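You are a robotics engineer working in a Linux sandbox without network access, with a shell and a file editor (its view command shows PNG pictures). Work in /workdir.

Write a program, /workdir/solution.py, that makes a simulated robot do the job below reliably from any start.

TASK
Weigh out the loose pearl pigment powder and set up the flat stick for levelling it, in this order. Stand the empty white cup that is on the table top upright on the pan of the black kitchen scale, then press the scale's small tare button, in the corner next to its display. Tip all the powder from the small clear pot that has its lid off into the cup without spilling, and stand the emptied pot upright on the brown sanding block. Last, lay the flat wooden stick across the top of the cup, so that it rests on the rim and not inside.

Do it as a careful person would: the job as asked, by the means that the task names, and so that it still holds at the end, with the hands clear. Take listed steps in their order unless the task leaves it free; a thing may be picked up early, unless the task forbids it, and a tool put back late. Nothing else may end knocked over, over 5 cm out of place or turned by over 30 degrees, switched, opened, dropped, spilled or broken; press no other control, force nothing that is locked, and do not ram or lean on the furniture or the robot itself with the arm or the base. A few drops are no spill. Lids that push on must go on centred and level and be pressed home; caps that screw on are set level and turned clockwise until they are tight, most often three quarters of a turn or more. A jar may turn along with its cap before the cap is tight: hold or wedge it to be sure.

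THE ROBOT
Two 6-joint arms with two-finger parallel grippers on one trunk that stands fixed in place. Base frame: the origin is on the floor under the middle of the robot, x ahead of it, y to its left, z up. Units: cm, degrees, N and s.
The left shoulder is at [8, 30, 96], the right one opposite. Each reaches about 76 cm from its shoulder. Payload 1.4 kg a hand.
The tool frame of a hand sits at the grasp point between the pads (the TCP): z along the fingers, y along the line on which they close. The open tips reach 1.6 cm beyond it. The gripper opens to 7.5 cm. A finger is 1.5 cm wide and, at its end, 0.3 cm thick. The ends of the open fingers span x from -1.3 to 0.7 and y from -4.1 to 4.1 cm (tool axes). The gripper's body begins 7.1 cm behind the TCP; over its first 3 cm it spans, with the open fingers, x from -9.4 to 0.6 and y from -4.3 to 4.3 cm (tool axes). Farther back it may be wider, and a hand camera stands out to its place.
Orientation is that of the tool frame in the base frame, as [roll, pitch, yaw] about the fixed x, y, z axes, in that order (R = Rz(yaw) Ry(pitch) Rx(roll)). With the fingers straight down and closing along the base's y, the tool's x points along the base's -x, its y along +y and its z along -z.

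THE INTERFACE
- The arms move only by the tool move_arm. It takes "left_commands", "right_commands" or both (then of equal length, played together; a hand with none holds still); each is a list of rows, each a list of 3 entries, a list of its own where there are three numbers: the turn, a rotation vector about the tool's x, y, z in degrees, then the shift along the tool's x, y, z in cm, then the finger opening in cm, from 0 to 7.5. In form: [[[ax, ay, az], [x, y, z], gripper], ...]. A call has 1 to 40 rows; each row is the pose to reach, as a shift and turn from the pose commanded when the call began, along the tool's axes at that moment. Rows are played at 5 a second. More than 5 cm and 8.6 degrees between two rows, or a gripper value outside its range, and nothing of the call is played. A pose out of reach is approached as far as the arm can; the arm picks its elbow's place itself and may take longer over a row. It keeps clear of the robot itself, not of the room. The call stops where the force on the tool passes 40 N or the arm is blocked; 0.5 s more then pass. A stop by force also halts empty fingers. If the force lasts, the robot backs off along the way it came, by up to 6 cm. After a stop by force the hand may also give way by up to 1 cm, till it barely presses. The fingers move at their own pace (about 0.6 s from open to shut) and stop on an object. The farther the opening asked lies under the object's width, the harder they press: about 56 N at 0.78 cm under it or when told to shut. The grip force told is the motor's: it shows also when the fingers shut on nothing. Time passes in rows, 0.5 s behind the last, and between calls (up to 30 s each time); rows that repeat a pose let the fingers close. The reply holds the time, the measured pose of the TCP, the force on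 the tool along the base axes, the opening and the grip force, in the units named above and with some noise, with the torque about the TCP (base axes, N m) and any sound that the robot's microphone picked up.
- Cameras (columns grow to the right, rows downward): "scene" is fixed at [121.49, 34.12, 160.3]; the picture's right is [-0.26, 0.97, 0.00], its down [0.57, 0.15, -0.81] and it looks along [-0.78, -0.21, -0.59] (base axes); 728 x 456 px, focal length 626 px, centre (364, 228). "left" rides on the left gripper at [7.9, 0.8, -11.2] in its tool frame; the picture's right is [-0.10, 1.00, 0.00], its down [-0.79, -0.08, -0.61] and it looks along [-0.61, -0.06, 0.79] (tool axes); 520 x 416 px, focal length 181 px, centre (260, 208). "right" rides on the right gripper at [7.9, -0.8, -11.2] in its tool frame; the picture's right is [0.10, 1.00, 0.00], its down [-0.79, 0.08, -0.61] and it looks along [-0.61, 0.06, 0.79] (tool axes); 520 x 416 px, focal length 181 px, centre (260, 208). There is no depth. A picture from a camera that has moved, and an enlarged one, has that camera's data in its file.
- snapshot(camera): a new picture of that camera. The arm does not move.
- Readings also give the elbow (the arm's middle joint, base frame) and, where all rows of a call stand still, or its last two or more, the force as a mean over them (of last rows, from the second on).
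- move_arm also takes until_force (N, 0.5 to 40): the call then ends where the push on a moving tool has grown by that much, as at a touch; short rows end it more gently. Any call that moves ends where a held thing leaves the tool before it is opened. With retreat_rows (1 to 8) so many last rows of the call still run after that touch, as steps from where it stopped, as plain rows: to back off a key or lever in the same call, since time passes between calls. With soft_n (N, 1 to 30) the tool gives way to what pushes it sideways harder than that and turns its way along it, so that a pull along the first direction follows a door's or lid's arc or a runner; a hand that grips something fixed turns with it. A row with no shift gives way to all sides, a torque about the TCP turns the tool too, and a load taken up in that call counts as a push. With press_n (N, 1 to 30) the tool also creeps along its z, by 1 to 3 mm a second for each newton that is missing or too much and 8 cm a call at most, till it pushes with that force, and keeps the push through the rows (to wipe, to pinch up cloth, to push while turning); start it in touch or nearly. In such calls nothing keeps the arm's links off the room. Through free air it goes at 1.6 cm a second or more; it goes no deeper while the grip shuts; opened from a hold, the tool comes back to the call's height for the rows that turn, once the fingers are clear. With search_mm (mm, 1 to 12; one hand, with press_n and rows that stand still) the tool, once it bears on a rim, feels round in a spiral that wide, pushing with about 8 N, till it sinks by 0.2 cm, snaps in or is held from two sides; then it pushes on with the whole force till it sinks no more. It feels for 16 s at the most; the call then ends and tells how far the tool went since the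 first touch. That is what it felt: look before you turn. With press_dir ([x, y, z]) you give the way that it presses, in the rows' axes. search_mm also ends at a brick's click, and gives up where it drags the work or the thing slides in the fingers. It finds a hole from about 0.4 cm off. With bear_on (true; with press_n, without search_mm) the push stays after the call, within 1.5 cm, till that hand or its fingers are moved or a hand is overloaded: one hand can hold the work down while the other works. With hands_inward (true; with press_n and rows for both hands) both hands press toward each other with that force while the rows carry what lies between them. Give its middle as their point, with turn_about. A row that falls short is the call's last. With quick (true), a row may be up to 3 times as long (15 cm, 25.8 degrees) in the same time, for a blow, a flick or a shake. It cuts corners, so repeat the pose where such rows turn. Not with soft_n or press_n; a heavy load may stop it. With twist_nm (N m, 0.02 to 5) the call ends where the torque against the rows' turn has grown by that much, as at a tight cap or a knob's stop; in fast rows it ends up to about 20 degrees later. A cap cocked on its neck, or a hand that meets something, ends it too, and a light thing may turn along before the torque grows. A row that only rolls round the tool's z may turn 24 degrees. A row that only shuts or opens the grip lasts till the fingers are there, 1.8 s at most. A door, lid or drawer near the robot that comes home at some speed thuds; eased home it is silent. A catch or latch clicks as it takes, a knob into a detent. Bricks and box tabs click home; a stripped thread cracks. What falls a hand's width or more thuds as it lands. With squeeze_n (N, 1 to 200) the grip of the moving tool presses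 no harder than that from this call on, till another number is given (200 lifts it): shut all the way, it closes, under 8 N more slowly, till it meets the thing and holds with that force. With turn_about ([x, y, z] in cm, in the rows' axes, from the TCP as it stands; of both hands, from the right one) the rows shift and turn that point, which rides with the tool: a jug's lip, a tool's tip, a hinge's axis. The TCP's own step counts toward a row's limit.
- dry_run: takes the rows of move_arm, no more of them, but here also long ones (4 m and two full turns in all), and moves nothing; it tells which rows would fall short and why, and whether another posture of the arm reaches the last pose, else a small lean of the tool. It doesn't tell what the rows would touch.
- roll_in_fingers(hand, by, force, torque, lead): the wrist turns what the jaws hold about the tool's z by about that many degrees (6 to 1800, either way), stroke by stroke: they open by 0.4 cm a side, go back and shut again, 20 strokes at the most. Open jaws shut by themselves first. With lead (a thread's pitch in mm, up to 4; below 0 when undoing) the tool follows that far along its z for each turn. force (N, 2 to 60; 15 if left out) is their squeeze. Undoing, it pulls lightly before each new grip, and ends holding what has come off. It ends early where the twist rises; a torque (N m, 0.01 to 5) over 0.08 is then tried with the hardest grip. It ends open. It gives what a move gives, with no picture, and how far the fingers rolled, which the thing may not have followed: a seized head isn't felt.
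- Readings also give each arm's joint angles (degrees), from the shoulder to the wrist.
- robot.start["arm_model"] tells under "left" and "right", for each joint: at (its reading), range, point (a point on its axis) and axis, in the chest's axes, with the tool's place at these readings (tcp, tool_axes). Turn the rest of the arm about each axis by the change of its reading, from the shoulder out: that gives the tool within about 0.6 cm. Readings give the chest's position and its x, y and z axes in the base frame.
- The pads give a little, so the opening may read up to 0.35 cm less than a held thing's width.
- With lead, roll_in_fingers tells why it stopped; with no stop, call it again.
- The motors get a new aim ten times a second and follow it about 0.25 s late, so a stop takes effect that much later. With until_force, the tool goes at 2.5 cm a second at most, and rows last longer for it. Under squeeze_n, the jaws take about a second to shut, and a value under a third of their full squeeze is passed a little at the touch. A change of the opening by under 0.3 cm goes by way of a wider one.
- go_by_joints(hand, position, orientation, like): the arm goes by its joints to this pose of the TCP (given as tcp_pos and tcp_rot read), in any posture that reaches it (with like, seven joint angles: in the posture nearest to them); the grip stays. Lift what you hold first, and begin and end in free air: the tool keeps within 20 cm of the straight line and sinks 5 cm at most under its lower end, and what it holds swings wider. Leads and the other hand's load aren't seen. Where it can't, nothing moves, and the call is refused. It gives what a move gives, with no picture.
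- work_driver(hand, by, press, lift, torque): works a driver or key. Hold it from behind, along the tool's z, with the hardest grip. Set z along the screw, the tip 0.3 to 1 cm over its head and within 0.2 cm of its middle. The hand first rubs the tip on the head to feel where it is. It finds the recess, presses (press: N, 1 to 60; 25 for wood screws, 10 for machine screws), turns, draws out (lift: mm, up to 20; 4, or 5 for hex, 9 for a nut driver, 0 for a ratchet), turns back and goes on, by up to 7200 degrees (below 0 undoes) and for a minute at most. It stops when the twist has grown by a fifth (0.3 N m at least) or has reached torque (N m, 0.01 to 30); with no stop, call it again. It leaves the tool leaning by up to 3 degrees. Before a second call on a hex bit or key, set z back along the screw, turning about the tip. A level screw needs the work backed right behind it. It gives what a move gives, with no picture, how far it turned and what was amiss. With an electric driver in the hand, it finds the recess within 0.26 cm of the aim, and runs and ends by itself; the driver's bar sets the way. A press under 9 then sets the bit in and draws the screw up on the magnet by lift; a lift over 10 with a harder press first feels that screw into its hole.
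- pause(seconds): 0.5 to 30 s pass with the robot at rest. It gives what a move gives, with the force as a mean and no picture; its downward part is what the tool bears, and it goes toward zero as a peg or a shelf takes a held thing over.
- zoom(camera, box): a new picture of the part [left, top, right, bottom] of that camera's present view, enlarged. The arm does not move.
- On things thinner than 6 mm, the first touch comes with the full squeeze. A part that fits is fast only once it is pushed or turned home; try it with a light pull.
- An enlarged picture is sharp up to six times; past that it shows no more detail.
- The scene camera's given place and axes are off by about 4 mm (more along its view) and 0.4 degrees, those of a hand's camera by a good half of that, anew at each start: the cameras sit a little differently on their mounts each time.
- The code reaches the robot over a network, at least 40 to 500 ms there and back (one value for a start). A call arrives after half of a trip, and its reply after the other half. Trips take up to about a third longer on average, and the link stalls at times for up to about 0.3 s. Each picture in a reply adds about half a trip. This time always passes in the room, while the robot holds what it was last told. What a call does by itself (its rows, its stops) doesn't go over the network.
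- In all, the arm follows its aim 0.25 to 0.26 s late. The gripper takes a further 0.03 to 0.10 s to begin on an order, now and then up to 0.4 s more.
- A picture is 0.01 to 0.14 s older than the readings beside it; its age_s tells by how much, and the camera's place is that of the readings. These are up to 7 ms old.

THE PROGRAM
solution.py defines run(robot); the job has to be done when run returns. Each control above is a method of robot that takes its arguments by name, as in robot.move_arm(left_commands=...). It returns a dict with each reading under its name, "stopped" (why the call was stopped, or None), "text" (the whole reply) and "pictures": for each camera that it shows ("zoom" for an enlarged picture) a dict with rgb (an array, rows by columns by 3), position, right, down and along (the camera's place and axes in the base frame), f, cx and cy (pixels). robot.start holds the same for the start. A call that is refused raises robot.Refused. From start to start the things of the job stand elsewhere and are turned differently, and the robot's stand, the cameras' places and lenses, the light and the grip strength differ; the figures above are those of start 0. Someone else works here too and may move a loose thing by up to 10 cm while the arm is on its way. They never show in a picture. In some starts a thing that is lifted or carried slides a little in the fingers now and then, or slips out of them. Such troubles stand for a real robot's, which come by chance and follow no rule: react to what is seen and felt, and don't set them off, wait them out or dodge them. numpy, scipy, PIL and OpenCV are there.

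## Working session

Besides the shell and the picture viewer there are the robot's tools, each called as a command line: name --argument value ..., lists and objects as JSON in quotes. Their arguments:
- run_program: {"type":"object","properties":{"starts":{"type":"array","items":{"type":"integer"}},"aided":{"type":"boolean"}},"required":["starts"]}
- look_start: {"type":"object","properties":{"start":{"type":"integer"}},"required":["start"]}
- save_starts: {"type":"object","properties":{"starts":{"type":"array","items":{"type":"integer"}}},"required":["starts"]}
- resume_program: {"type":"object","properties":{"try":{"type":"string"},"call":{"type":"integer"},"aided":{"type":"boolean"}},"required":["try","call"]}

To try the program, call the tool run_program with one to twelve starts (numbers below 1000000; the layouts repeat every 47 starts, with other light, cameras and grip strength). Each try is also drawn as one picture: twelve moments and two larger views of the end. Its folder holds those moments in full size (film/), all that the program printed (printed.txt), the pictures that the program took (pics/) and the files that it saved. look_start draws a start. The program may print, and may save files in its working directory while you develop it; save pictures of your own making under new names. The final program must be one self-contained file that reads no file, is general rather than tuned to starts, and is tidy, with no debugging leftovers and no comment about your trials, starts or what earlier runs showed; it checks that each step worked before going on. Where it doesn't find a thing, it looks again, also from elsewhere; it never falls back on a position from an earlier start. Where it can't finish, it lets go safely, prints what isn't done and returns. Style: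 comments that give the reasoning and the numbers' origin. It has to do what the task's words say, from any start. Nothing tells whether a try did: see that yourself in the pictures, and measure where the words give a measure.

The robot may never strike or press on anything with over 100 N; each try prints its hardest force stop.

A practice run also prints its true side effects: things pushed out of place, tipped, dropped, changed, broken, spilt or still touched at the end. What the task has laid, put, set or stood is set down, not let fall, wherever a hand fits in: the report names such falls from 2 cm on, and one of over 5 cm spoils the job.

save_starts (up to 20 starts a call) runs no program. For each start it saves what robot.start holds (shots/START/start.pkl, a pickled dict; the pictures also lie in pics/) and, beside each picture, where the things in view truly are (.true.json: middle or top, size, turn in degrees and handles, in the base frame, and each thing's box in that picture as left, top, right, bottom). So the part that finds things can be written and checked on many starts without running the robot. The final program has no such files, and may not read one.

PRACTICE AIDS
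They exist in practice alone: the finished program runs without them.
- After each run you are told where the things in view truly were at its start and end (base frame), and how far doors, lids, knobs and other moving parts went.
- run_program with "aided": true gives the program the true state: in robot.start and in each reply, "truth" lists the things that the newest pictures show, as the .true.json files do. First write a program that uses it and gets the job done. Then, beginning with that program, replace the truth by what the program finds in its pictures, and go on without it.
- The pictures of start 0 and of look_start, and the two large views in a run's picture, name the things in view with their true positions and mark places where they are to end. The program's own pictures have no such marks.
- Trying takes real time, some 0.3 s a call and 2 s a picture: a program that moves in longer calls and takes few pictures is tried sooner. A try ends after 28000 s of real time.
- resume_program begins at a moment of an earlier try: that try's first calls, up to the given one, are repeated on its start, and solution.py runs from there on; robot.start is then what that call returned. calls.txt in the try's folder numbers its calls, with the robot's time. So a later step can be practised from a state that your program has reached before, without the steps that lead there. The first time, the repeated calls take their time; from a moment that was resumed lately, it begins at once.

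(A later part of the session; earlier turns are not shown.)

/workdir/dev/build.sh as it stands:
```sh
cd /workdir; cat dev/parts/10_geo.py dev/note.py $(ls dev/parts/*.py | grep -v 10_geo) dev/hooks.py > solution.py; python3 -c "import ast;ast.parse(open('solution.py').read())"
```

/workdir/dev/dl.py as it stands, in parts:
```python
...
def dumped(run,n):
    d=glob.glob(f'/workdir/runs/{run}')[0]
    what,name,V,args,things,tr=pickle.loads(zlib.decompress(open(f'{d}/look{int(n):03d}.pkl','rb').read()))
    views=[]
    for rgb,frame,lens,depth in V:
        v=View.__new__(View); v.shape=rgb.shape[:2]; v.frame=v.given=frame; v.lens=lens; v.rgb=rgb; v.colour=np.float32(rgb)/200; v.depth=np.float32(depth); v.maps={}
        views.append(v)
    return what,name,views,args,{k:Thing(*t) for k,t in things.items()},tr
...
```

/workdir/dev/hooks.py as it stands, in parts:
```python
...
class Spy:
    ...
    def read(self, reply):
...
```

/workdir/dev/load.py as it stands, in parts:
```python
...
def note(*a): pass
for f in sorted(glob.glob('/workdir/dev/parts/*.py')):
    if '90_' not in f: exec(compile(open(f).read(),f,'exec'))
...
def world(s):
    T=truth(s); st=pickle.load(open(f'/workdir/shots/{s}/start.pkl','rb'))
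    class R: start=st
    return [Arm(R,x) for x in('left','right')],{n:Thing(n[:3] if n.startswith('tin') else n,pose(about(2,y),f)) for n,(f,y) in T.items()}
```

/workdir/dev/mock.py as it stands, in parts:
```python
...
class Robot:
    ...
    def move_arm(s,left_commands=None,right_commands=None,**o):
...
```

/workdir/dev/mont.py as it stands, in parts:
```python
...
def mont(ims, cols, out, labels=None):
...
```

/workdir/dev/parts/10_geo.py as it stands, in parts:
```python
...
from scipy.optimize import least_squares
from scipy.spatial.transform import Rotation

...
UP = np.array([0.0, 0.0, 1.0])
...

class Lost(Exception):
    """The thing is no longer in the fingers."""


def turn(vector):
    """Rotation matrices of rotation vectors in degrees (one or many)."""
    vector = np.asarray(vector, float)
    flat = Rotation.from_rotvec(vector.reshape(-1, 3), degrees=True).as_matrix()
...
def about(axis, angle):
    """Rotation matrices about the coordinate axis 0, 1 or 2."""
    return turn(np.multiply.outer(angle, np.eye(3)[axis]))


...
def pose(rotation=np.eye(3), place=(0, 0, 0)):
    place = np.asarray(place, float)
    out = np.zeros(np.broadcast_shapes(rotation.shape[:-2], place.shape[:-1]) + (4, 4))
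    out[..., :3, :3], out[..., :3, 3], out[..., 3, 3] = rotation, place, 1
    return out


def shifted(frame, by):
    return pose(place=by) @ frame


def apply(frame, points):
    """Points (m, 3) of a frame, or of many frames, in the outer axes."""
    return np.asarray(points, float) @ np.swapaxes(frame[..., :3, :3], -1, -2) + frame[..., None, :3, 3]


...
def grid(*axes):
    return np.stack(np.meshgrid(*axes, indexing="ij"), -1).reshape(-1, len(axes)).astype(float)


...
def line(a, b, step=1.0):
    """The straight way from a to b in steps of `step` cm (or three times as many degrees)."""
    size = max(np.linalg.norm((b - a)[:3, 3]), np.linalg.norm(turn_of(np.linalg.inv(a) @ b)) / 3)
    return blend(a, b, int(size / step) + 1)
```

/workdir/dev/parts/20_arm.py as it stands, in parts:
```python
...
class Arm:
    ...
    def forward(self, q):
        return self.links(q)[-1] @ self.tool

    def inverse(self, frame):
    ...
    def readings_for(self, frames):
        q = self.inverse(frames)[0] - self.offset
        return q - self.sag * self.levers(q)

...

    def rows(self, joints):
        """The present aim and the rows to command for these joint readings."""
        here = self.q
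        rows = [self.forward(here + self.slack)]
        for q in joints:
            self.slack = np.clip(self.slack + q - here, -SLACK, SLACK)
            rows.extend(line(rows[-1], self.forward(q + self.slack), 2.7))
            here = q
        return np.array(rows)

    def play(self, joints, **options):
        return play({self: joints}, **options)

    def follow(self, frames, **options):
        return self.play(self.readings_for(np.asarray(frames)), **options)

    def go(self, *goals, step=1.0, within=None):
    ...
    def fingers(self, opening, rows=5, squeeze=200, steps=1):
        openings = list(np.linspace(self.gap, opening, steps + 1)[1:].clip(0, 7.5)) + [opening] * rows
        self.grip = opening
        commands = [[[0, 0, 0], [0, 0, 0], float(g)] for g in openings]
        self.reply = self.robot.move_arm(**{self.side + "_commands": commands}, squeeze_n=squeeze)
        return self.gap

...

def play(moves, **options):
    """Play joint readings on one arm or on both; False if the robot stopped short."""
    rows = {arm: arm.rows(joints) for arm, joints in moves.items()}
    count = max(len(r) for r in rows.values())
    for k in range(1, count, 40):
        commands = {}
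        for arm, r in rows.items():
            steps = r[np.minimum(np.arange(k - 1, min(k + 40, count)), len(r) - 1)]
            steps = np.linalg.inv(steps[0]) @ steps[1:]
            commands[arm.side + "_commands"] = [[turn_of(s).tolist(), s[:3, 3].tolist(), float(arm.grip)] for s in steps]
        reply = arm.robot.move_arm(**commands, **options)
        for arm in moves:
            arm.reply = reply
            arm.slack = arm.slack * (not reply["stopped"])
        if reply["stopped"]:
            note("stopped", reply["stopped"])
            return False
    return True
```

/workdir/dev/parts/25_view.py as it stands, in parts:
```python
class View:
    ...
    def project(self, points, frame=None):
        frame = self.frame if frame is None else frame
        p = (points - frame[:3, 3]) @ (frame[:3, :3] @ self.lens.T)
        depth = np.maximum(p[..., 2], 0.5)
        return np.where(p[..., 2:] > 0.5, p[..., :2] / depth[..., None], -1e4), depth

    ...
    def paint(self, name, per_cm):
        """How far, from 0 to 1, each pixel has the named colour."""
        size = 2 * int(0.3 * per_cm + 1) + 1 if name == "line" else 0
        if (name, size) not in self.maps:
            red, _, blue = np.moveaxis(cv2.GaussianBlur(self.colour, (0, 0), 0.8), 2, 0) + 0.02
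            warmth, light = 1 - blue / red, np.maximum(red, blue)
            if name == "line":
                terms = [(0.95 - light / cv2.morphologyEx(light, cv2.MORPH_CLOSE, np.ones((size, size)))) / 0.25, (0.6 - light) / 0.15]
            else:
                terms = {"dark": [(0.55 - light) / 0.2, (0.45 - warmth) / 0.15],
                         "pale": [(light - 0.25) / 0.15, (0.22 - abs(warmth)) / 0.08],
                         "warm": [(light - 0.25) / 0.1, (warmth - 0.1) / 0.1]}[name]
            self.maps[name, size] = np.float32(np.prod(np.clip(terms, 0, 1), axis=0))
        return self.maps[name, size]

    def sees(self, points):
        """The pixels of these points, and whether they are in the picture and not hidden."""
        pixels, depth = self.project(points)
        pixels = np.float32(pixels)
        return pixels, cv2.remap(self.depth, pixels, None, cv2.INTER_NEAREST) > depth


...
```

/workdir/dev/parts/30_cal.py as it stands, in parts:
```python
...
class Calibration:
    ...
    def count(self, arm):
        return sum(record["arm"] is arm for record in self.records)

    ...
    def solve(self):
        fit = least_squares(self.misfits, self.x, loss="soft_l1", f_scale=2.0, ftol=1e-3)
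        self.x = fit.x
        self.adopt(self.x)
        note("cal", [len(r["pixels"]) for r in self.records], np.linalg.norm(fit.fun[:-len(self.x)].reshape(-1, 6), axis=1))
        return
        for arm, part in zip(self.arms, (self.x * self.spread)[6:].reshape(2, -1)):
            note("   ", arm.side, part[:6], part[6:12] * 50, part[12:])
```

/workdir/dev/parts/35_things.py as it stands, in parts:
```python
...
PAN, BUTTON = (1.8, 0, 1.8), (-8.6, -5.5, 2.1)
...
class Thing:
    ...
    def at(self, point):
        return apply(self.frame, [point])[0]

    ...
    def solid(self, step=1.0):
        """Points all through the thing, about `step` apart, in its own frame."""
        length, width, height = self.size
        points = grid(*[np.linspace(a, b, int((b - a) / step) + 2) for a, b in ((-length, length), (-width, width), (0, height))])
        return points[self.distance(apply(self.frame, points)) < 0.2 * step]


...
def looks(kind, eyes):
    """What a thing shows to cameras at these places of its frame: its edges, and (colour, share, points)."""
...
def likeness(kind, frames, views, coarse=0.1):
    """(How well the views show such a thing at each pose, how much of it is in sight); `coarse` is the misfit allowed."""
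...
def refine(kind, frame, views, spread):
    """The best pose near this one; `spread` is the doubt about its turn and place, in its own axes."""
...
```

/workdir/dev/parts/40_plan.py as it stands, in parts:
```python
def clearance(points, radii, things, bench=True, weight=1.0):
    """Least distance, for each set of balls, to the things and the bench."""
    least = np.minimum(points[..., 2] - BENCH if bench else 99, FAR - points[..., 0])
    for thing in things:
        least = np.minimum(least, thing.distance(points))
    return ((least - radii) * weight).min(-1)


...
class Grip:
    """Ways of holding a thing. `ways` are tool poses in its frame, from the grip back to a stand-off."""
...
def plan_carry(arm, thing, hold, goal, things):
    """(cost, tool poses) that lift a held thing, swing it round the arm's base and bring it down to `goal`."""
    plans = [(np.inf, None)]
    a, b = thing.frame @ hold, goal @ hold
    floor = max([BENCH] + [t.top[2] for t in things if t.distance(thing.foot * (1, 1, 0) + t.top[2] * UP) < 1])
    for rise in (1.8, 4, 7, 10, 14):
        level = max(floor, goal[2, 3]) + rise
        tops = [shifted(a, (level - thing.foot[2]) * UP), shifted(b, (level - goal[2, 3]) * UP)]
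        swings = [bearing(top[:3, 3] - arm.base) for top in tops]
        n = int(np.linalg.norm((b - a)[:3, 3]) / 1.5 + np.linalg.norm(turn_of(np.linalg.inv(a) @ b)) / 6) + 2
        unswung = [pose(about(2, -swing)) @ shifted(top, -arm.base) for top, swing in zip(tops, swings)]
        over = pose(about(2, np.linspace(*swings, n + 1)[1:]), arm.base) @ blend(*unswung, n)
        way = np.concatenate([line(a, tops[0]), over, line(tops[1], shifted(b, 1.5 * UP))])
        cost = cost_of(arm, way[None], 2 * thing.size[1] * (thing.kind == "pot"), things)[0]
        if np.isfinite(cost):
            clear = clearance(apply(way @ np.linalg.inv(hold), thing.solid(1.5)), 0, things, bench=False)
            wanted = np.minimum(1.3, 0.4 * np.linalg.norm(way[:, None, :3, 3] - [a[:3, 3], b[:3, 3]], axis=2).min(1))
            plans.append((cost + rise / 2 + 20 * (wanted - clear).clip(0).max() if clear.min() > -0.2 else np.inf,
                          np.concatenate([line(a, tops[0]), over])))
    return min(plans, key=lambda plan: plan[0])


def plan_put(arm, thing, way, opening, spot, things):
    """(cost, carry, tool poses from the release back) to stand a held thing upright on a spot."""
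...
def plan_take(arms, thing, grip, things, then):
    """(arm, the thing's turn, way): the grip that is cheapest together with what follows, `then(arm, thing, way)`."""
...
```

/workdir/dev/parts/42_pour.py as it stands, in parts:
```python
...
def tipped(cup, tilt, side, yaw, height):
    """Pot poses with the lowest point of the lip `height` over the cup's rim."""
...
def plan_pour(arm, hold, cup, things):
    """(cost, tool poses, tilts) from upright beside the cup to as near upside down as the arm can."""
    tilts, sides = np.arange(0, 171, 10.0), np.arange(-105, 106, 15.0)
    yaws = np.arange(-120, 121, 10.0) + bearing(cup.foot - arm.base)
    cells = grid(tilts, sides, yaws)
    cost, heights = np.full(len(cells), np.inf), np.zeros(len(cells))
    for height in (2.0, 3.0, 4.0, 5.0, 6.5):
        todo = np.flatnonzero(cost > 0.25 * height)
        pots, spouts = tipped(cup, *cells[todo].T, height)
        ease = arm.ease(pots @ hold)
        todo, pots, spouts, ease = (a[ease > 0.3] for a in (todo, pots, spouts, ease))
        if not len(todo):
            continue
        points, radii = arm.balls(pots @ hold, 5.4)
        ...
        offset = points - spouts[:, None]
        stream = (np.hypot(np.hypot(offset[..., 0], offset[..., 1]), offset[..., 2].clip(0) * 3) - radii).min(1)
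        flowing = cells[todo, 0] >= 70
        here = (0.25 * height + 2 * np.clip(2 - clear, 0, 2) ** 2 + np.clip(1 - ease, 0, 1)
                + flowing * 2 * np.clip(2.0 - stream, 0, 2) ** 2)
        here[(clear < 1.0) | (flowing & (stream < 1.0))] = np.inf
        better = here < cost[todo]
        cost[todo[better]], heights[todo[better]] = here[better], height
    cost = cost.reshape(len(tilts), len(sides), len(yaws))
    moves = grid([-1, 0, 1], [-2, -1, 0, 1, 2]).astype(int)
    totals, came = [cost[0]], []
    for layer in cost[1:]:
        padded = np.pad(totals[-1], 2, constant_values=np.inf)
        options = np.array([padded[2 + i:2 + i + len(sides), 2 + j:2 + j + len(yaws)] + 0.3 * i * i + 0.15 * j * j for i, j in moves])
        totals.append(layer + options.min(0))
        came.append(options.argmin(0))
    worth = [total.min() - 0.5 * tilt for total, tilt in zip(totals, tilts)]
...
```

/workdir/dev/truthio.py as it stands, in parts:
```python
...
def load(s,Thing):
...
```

View /workdir/dev/m0.png

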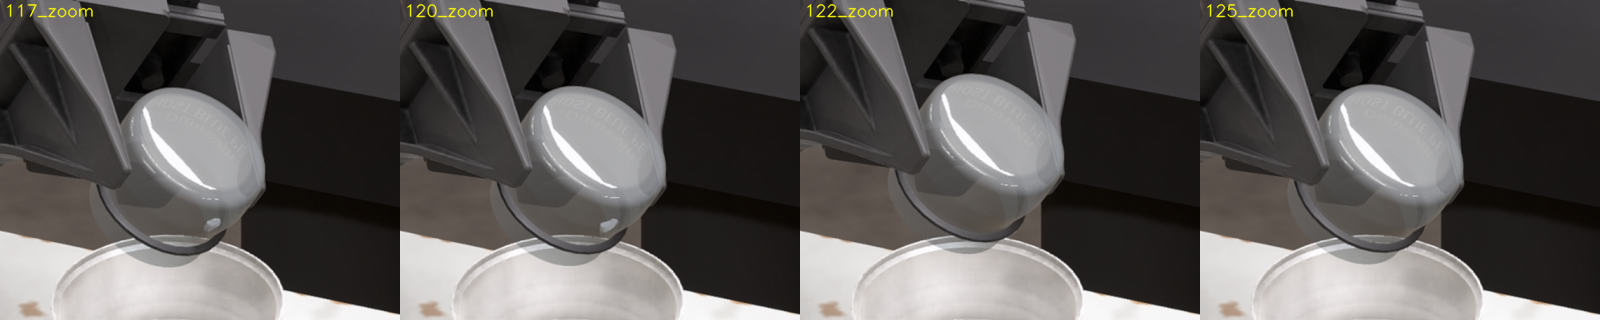

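```bash
cd /workdir; cat > dev/t5.py <<'EOF'
# per-view score terms of the pot at its true (gauge-corrected) place
__name__='x'
exec(open('/workdir/dev/dl.py').read())
import os
def terms(kind,frame,view):
    frames=frame[None]
    eyes = ((view.eye - frames[:, :3, 3])[:, None] @ frames[:, :3, :3])[:, 0]
    per_cm = view.lens[0, 0] / np.linalg.norm(eyes)
    edges,paints=looks(kind,eyes); out=[]
    for name,share,points in paints:
        px,seen=view.sees(apply(frames,points)); v=cv2.remap(view.paint(name,per_cm),px,None,cv2.INTER_LINEAR); out.append((v*seen).sum()/max(1,seen.sum()))
    s,c=likeness(kind,frames,[view])
    return 'px/cm %2.0f vis %.2f score %5.2f paints %s'%(per_cm,c[0],s[0],np.array(out))
for a in sys.argv[1:]:
    r,ns=a.split(':')
    for n in ns.split(','):
        what,name,views,args,things,tr=dumped(r,n)
        f=things[name].frame if what=='seek' else (args[1] if args[1] is not None else args[0])
        print(r,n,what,' | '.join(terms('pot',refine('pot',f,[v],[0,0,0,.15,.15,.1]).frame,v) for v in views))
EOF
python3 dev/t5.py 012_start1:26,27,28,29,31,32,33,34,35,36,38 012_start5:24,25,26,27,29,30,31,32,33,34,36 012_start33:24,25,26,27,29,30,31,38 012_start14:25,26
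```

```text
012_start1 26 seek px/cm 10 vis 0.77 score  0.11 paints [0.81 0.83] | px/cm 14 vis 1.00 score  0.36 paints [0.9  0.99]
012_start1 27 seek px/cm 14 vis 0.00 score -0.30 paints [0. 0.] | px/cm 14 vis 0.58 score  0.19 paints [0.87 0.77]
012_start1 28 hand px/cm 14 vis 0.00 score -0.30 paints [0. 0.] | px/cm 14 vis 0.63 score  0.26 paints [0.84 0.81]
012_start1 29 hand px/cm 14 vis 0.73 score  0.47 paints [0.98 0.97] | px/cm 14 vis 0.85 score  0.04 paints [0.93 0.5 ]
012_start1 31 hand px/cm 14 vis 0.58 score  0.46 paints [0.94 0.99] | px/cm 12 vis 0.00 score -0.30 paints [0. 0.]
012_start1 32 seek px/cm 10 vis 0.81 score  0.42 paints [0.95 0.97] | px/cm 14 vis 0.12 score -0.09 paints [0. 0.]
012_start1 33 seek px/cm  9 vis 0.94 score -0.01 paints [0.58 0.43] | px/cm 14 vis 0.75 score  0.34 paints [0.9  0.99]
012_start1 34 seek px/cm 12 vis 0.88 score  0.30 paints [0.78 0.94] | px/cm 14 vis 0.19 score  0.07 paints [1. 1.]
012_start1 35 hand px/cm 12 vis 0.92 score  0.40 paints [0.97 0.95] | px/cm 14 vis 0.25 score  0.20 paints [0.98 0.99]
012_start1 36 hand px/cm 12 vis 0.85 score  0.40 paints [1.   0.98] | px/cm 12 vis 0.58 score  0.22 paints [0.95 0.7 ]
012_start1 38 seek px/cm  9 vis 0.94 score  0.29 paints [0.64 0.79] | px/cm 14 vis 0.79 score  0.43 paints [0.89 1.  ]
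012_start5 24 seek px/cm 10 vis 0.79 score  0.38 paints [0.99 0.87] | px/cm 14 vis 0.98 score  0.26 paints [0.94 0.73]
012_start5 25 seek px/cm 14 vis 0.13 score -0.01 paints [0.95 1.  ] | px/cm 14 vis 0.88 score  0.18 paints [0.96 0.57]
012_start5 26 hand px/cm 13 vis 0.52 score  0.49 paints [0.98 0.98] | px/cm 14 vis 0.88 score  0.10 paints [0.94 0.44]
012_start5 27 hand px/cm 13 vis 0.98 score  0.37 paints [0.97 0.99] | px/cm 14 vis 0.90 score  0.09 paints [0.93 0.33]
012_start5 29 hand px/cm 13 vis 0.60 score  0.48 paints [0.99 1.  ] | px/cm 12 vis 0.90 score  0.08 paints [0.96 0.38]
012_start5 30 seek px/cm 10 vis 0.79 score  0.42 paints [0.96 0.97] | px/cm 14 vis 1.00 score  0.28 paints [0.96 0.75]
012_start5 31 seek px/cm  9 vis 0.96 score  0.27 paints [0.77 0.83] | px/cm 14 vis 0.98 score  0.27 paints [0.93 0.73]
012_start5 32 seek px/cm 12 vis 0.88 score  0.34 paints [0.88 0.98] | px/cm 14 vis 1.00 score  0.36 paints [0.95 0.81]
012_start5 33 hand px/cm 12 vis 0.79 score  0.43 paints [1.   0.96] | px/cm 14 vis 0.85 score  0.30 paints [0.91 0.62]
012_start5 34 hand px/cm 12 vis 0.87 score  0.45 paints [1.   0.94] | px/cm 12 vis 0.90 score  0.26 paints [0.89 0.56]
012_start5 36 seek px/cm  9 vis 1.00 score  0.36 paints [0.7 0.9] | px/cm 14 vis 0.98 score  0.34 paints [0.91 0.79]
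012_start33 24 seek px/cm 10 vis 0.85 score  0.31 paints [0.91 0.98] | px/cm 14 vis 0.94 score  0.37 paints [0.88 0.99]
012_start33 25 seek px/cm 13 vis 0.54 score  0.34 paints [0.88 0.96] | px/cm 14 vis 0.67 score  0.33 paints [0.85 1.  ]
012_start33 26 hand px/cm 13 vis 0.88 score  0.22 paints [0.85 0.95] | px/cm 14 vis 0.65 score  0.28 paints [0.86 0.95]
012_start33 27 hand px/cm 13 vis 0.96 score  0.36 paints [0.95 0.92] | px/cm 14 vis 0.90 score  0.40 paints [0.91 0.62]
012_start33 29 hand px/cm 13 vis 0.79 score  0.39 paints [0.94 0.89] | px/cm 12 vis 0.83 score  0.21 paints [0.91 0.65]
012_start33 30 seek px/cm 10 vis 0.83 score  0.38 paints [0.99 0.93] | px/cm 14 vis 1.00 score  0.36 paints [0.9  0.98]
012_start33 31 seek px/cm  9 vis 0.98 score -0.08 paints [0.46 0.55] | px/cm 14 vis 0.02 score -0.27 paints [0. 0.]
012_start33 38 seek px/cm  9 vis 0.96 score -0.06 paints [0.44 0.63] | px/cm 14 vis 0.02 score -0.28 paints [0. 0.]
012_start14 25 seek px/cm 13 vis 0.69 score  0.39 paints [0.98 0.95] | px/cm 14 vis 0.29 score  0.22 paints [0.71 0.99]
012_start14 26 hand px/cm 13 vis 0.87 score  0.40 paints [1.   0.96] | px/cm 14 vis 0.10 score -0.11 paints [0. 0.]
```

```bash
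cd /workdir; python3 - <<'EOF'
__name__='x'
exec(open('/workdir/dev/dl.py').read())
ims=[];lab=[]
for r,ns in [('012_start1',(25,29,31,32,36)),('012_start5',(24,27,29,30,34)),('012_start33',(24,27,29,30,30))]:
  for k in (0,-1):
    for n in ns:
        what,name,views,args,things,tr=dumped(r,n); v=views[k]
        f=things['pot'].frame if what=='seek' else args[1]
        (u,w),d=v.project(apply(f,[(0,0,2)])[0]); h=int(4.2*v.lens[0,0]/d)
        im=cv2.getRectSubPix(np.ascontiguousarray(v.rgb[...,::-1]),(2*h,2*h),(float(u),float(w)))
        ims.append(cv2.resize(im,(170,170),interpolation=cv2.INTER_CUBIC)); lab.append(f'{r[9:]}:{n}')
mont(ims,10,'/workdir/dev/m0.png',lab)
EOF
```

```text
(no output)
```

View /workdir/dev/m0.png

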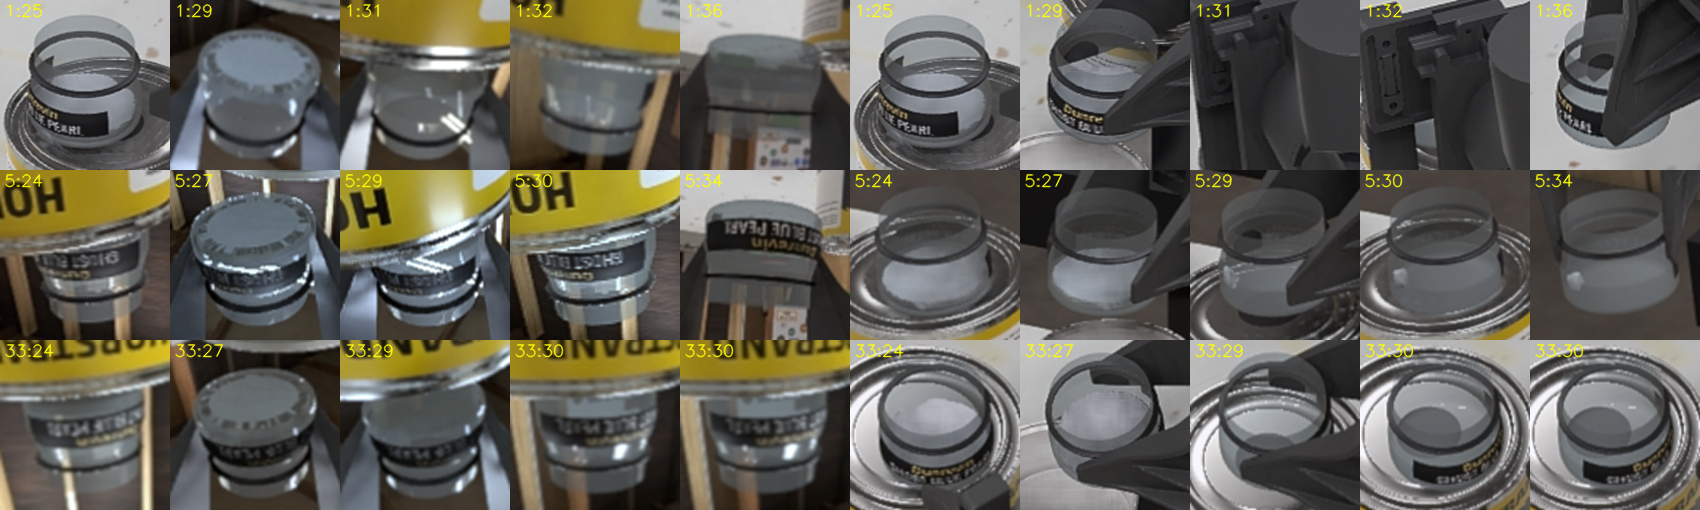

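```bash
cd /workdir; cp -r dev/parts dev/parts_v1; python3 - <<'EOF'
def sub(p,a,b,n=1):
    p='/workdir/dev/parts/'+p; s=open(p).read(); assert s.count(a)>=1,(p,a); open(p,'w').write(s.replace(a,b))
sub('10_geo.py','''class Lost(Exception):
    """The thing is no longer in the fingers."""
''','''class Lost(Exception):
    """The thing is no longer in the fingers."""


class Hindered(Exception):
    """The thing is still held, but the step has to begin again."""
''')
sub('20_arm.py','def rows(self, joints):','def rows(self, joints, quick):')
sub('20_arm.py','self.forward(q + self.slack), 2.7))','self.forward(q + self.slack), 8.4 if quick else 2.7))')
sub('20_arm.py','def play(moves, **options):','def play(moves, quick=False):')
sub('20_arm.py','arm.rows(joints) for','arm.rows(joints, quick) for')
sub('20_arm.py','move_arm(**commands, **options)','move_arm(**commands, quick=quick)')
sub('20_arm.py','''    def play(self, joints, **options):
        return play({self: joints}, **options)

    def follow(self, frames, **options):
        return self.play(self.readings_for(np.asarray(frames)), **options)
''','''    def follow(self, frames, quick=False):
        return play({self: self.readings_for(np.asarray(frames))}, quick)
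''')
sub('25_view.py','cv2.GaussianBlur(self.colour, (0, 0), 0.8)','cv2.GaussianBlur(self.colour, (0, 0), 0.55)')
sub('30_cal.py','''        return
        for arm, part in zip(self.arms, (self.x * self.spread)[6:].reshape(2, -1)):
            note("   ", arm.side, part[:6], part[6:12] * 50, part[12:])
''','')
sub('40_plan.py','for rise in (1.8, 4, 7, 10, 14):','for rise in (1.8, 3.5, 5.5, 8, 11, 15):')
sub('40_plan.py','''            clear = clearance(apply(way @ np.linalg.inv(hold), thing.solid(1.5)), 0, things, bench=False)
            wanted = np.minimum(1.3, 0.4 * np.linalg.norm(way[:, None, :3, 3] - [a[:3, 3], b[:3, 3]], axis=2).min(1))
            plans.append((cost + rise / 2 + 20 * (wanted - clear).clip(0).max() if clear.min() > -0.2 else np.inf,
                          np.concatenate([line(a, tops[0]), over])))
''','''            clear, slid = (clearance(apply(poses @ np.linalg.inv(hold), thing.solid(1.5)), 0, things, bench=False)
                           for poses in (way, shifted(over, -2.2 * UP)))
            wanted = np.minimum(1.3, 0.4 * np.linalg.norm(way[:, None, :3, 3] - [a[:3, 3], b[:3, 3]], axis=2).min(1))
            cost += rise / 2 + 20 * (wanted - clear).clip(0).max() + 3 * max(0, 1.3 - slid.min())
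            plans.append((cost if clear.min() > -0.2 else np.inf, np.concatenate([line(a, tops[0]), over])))
''')
s=open('/workdir/dev/parts/42_pour.py').read()
s=s.replace('np.arange(-105, 106, 15.0)','np.arange(-75, 76, 7.5)').replace('"""(cost, tool poses, tilts) from','"""(cost, tool poses 10 degrees apart) from')
i=s.index('    cost = cost.reshape(len(tilts)')
s=s[:i]+'''    poses = tipped(cup, *cells.T, heights)[0] @ hold
    joints = arm.inverse(poses)[0].reshape(len(tilts), -1, 6)
    cost, poses = cost.reshape(len(tilts), -1), poses.reshape(len(tilts), -1, 4, 4)
    turns = cells[:cost.shape[1], 1:]
    apart = abs(turns[:, None] - turns).max(2) > 20
    totals, came = [cost[0]], []
    for k in range(1, len(tilts)):
        options = np.where(apart, np.inf, totals[-1][:, None] + cdist(joints[k - 1], joints[k], "sqeuclidean") / 400)
        totals.append(cost[k] + options.min(0))
        came.append(options.argmin(0))
    worth = [total.min() - 0.7 * tilt for total, tilt in zip(totals, tilts)]
    last = int(np.argmin(worth))
    if tilts[last] < 130 or np.isinf(worth[last]):
        return np.inf, None
    chain = [totals[last].argmin()]
    for options in came[:last][::-1]:
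        chain.append(options[chain[-1]])
    return worth[last], poses[np.arange(last + 1), chain[::-1]]
'''
s=s.replace("cost, heights = np.full(len(cells), np.inf), np.zeros(len(cells))","cost, heights = np.full(len(cells), np.inf), np.zeros(len(cells))")
open('/workdir/dev/parts/42_pour.py','w').write(s)
sub('10_geo.py','from scipy.spatial.transform','from scipy.spatial.distance import cdist\nfrom scipy.spatial.transform')
s=open('/workdir/dev/parts/35_things.py').read()
s+='''

def search_held(kind, expected, tool, views):
    """The likeliest pose of a held thing, which may have slid along the pads and swivelled between them."""
    turn_step, spread = {"cup": (4, [3, 3, 0, 0.4, 0.4, 0.4]), "pot": (7.5, [3, 3, 0, 0.3, 0.3, 0.3]),
                         "stick": (2, [0, 1, 2, 0.5, 0.5, 0.1])}[kind]
    slides = grid(np.arange(-3.5, 3.6, 0.5), [0], np.arange(-3.5, 3.6, 0.5), np.arange(-32, 33, turn_step))
    frames = tool @ pose(about(1, slides[:, 3]), slides[:, :3]) @ np.linalg.inv(tool) @ expected
    unlikely = 0.02 * np.linalg.norm(slides[:, :3], axis=1) + 0.002 * abs(slides[:, 3])
    scores = likeness(kind, frames, views, 0.3)[0] - unlikely
    found = [(refine(kind, expected, views, spread), 0)]
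    found += [(refine(kind, frames[k], views, spread), unlikely[k] + 0.02) for k in np.argsort(-scores)[:3]]
    return max(found, key=lambda pair: pair[0].score - pair[1])[0]
'''
open('/workdir/dev/parts/35_things.py','w').write(s)
EOF
cat > dev/study4.py <<'EOF'
exec(open('/workdir/dev/load.py').read())
last=[None]
def note(*a): last[0]=a
for s in [x for x in range(47) if x!=39][int(sys.argv[1])::int(sys.argv[2])]:
    arms,T=world(s); out='%2d'%s; t0=time.time()
    O=lambda n:[t for k,t in T.items() if k!=n]
    def move(n,use,spot):
        g=Grip(use)
        try: arm,th,way=plan_take(arms,T[n],g,O(n),lambda a,t,w:plan_put(a,t,w,g.opening,spot,O(n))[0])
        except Trouble: return ' | %s FAIL'%use
        c,carry,put=plan_put(arm,th,way,g.opening,spot,O(n)); T[n]=Thing(n,put[0]@np.linalg.inv(way[0]))
        return ' | %s %s %.0f p%.0f up%.1f'%(use,arm.side[0],last[0][1],np.degrees(np.arccos(-way[0][2,2])),(carry[-1]-th.frame@way[0])[2,3])
    out+=move('cup','cup',T['scale'].at(PAN))
    def then(a,t,w):
        c,P=plan_pour(a,w[0],T['cup'],O('pot'))
        return c+plan_carry(a,t,w[0],shifted(P[0]@np.linalg.inv(w[0]),-1.5*UP),O('pot'))[0] if np.isfinite(c) else c
    try:
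        arm,th,way=plan_take(arms,T['pot'],Grip('pour'),O('pot'),then); c,P=plan_pour(arm,way[0],T['cup'],O('pot')); tilt=10*len(P)-10
        out+=' | pour %s %.0f p%.0f %d dq%.0f'%(arm.side[0],last[0][1]+tilt*.7,np.degrees(np.arccos(-way[0][2,2])),tilt,abs(np.diff(arm.inverse(P)[0],axis=0))[7:].max())
        ok=''
        for ang in(-15,15):
            w=shifted(way@pose(about(1,ang)),(0,0,2.5)); ok+='y' if np.isfinite(plan_put(arm,Thing('pot',P[0]@np.linalg.inv(w[0])@pose(place=(0,0,2.2))),w,7.5,th.foot,O('pot'))[0]) else 'N'
        out+=' '+ok
    except Trouble: out+=' | pour FAIL'
    out+=move('pot','pot',T['block'].top)+move('stick','stick',T['cup'].top)
    print(out,'%.0fs'%(time.time()-t0),flush=True)
EOF
(python3 dev/study4.py 0 2 > /tmp/s0.txt 2>&1 & python3 dev/study4.py 1 2 > /tmp/s1.txt 2>&1; wait); sort -n /tmp/s0.txt /tmp/s1.txt | cut -c1-130
```

```text
 0 | cup l 20 p58 up5.3 | pour l 27 p90 170 dq14 yy | pot r 6 p50 up3.5 | stick l 5 p90 up3.5 7s
 1 | cup l 30 p78 up5.3 | pour r 28 p90 170 dq13 yy | pot r 5 p50 up3.5 | stick l 6 p90 up3.5 5s
 2 | cup l 17 p43 up5.3 | pour l 28 p90 170 dq14 yy | pot r 5 p50 up3.5 | stick l 5 p90 up3.5 9s
 3 | cup l 19 p53 up5.3 | pour l 31 p90 170 dq15 yy | pot r 6 p52 up3.5 | stick l 6 p90 up3.5 8s
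 4 | cup l 23 p63 up5.3 | pour l 31 p90 170 dq16 yy | pot r 6 p50 up3.5 | stick l 6 p90 up3.5 7s
 5 | cup l 19 p53 up5.3 | pour l 31 p90 170 dq15 yy | pot r 6 p52 up3.5 | stick l 6 p90 up3.5 6s
 6 | cup l 21 p60 up5.3 | pour l 28 p90 170 dq14 yy | pot r 6 p50 up3.5 | stick l 6 p90 up3.5 7s
 7 | cup l 20 p53 up5.3 | pour r 29 p90 170 dq16 yy | pot r 5 p50 up3.5 | stick l 5 p90 up3.5 9s
 8 | cup l 18 p50 up5.3 | pour l 28 p90 170 dq14 yy | pot r 9 p63 up3.5 | stick l 6 p90 up3.5 6s
 9 | cup l 22 p63 up5.3 | pour r 27 p90 170 dq14 yy | pot r 5 p50 up3.5 | stick l 5 p90 up3.5 7s
10 | cup l 24 p70 up5.3 | pour l 30 p90 160 dq14 yN | pot r 6 p50 up3.5 | stick l 6 p90 up3.5 6s
11 | cup l 16 p40 up5.3 | pour l 28 p90 170 dq14 yy | pot l 6 p50 up3.5 | stick l 5 p90 up3.5 7s
12 | cup l 15 p38 up5.3 | pour l 27 p90 170 dq14 yy | pot r 6 p50 up3.5 | stick l 5 p90 up3.5 8s
13 | cup l 22 p63 up5.3 | pour l 27 p90 170 dq14 yy | pot r 6 p50 up3.5 | stick l 5 p90 up3.5 7s
14 | cup l 19 p53 up5.3 | pour r 30 p90 170 dq14 yy | pot r 5 p50 up3.5 | stick l 6 p90 up3.5 7s
15 | cup l 15 p38 up5.3 | pour l 27 p90 170 dq14 yy | pot r 6 p52 up3.5 | stick l 5 p90 up3.5 7s
16 | cup l 21 p60 up5.3 | pour r 27 p90 170 dq13 yy | pot r 5 p50 up3.5 | stick l 5 p90 up3.5 8s
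17 | cup l 16 p43 up5.3 | pour l 28 p90 170 dq14 yy | pot r 6 p50 up3.5 | stick l 6 p90 up3.5 8s
18 | cup l 21 p60 up5.3 | pour l 28 p90 170 dq14 yy | pot r 5 p50 up3.5 | stick l 5 p90 up3.5 6s
19 | cup l 19 p53 up5.3 | pour l 34 p90 170 dq19 yy | pot r 6 p52 up3.5 | stick l 6 p90 up3.5 6s
20 | cup l 22 p63 up5.3 | pour r 29 p90 170 dq14 yy | pot r 5 p50 up3.5 | stick l 6 p90 up3.5 7s
21 | cup l 23 p63 up5.3 | pour l 28 p90 160 dq14 yy | pot r 6 p50 up3.5 | stick l 6 p90 up3.5 6s
22 | cup l 26 p75 up5.3 | pour r 25 p75 160 dq16 yy | pot r 6 p50 up3.5 | stick l 6 p90 up3.5 5s
23 | cup l 26 p75 up5.3 | pour l 31 p90 170 dq17 yy | pot r 6 p50 up3.5 | stick l 6 p90 up3.5 5s
24 | cup l 25 p73 up5.3 | pour r 28 p90 170 dq14 yy | pot r 5 p50 up3.5 | stick l 6 p90 up3.5 6s
25 | cup l 22 p60 up5.3 | pour r 30 p90 170 dq16 yy | pot r 5 p50 up3.5 | stick l 6 p90 up3.5 7s
26 | cup l 23 p65 up5.3 | pour l 30 p90 160 dq14 yN | pot r 6 p50 up3.5 | stick l 6 p90 up3.5 7s
27 | cup l 25 p75 up5.3 | pour r 27 p90 170 dq13 yy | pot r 5 p50 up3.5 | stick l 6 p90 up3.5 6s
28 | cup l 22 p63 up5.3 | pour l 28 p90 160 dq14 yy | pot r 6 p50 up3.5 | stick l 6 p90 up3.5 6s
29 | cup l 21 p58 up5.3 | pour r 30 p90 170 dq15 yy | pot r 5 p50 up3.5 | stick l 6 p90 up3.5 7s
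30 | cup l 23 p68 up5.3 | pour l 28 p90 160 dq14 yy | pot r 6 p50 up3.5 | stick l 6 p90 up3.5 5s
31 | cup l 21 p60 up5.3 | pour r 27 p90 170 dq14 yy | pot r 5 p50 up3.5 | stick l 5 p90 up3.5 8s
32 | cup l 22 p60 up5.3 | pour l 31 p90 170 dq15 yy | pot r 6 p50 up3.5 | stick l 6 p90 up3.5 6s
33 | cup l 22 p63 up5.3 | pour l 26 p90 170 dq14 yy | pot l 5 p50 up3.5 | stick l 5 p90 up3.5 7s
34 | cup l 21 p60 up5.3 | pour l 29 p90 160 dq14 yN | pot r 6 p50 up3.5 | stick l 6 p90 up3.5 6s
35 | cup l 19 p50 up5.3 | pour l 28 p90 170 dq14 yy | pot r 7 p57 up3.5 | stick l 6 p90 up3.5 7s
36 | cup l 21 p58 up5.3 | pour l 28 p90 170 dq14 yy | pot r 6 p50 up3.5 | stick l 6 p90 up3.5 7s
37 | cup l 28 p75 up5.3 | pour l 27 p90 160 dq14 yy | pot r 5 p50 up3.5 | stick l 6 p90 up3.5 5s
38 | cup l 21 p58 up5.3 | pour l 26 p90 170 dq14 yy | pot r 6 p50 up3.5 | stick l 6 p90 up3.5 7s
40 | cup l 19 p48 up5.3 | pour r 28 p90 170 dq14 yy | pot r 5 p50 up3.5 | stick l 6 p90 up3.5 7s
41 | cup l 31 p78 up5.3 | pour r 27 p90 160 dq14 yy | pot r 6 p50 up3.5 | stick l 6 p90 up3.5 5s
42 | cup l 25 p73 up5.3 | pour l 28 p90 160 dq14 yy | pot r 6 p50 up3.5 | stick l 6 p90 up3.5 6s
43 | cup l 16 p43 up5.3 | pour l 28 p90 170 dq14 yy | pot r 6 p50 up3.5 | stick l 6 p90 up3.5 8s
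44 | cup l 19 p53 up5.3 | pour l 31 p90 170 dq17 yy | pot r 6 p55 up3.5 | stick l 6 p90 up3.5 6s
45 | cup l 22 p65 up5.3 | pour l 28 p90 170 dq14 yy | pot r 6 p50 up3.5 | stick l 5 p90 up3.5 6s
46 | cup l 38 p80 up5.3 | pour r 28 p90 170 dq13 yy | pot r 5 p50 up3.5 | stick l 6 p90 up3.5 5s
```

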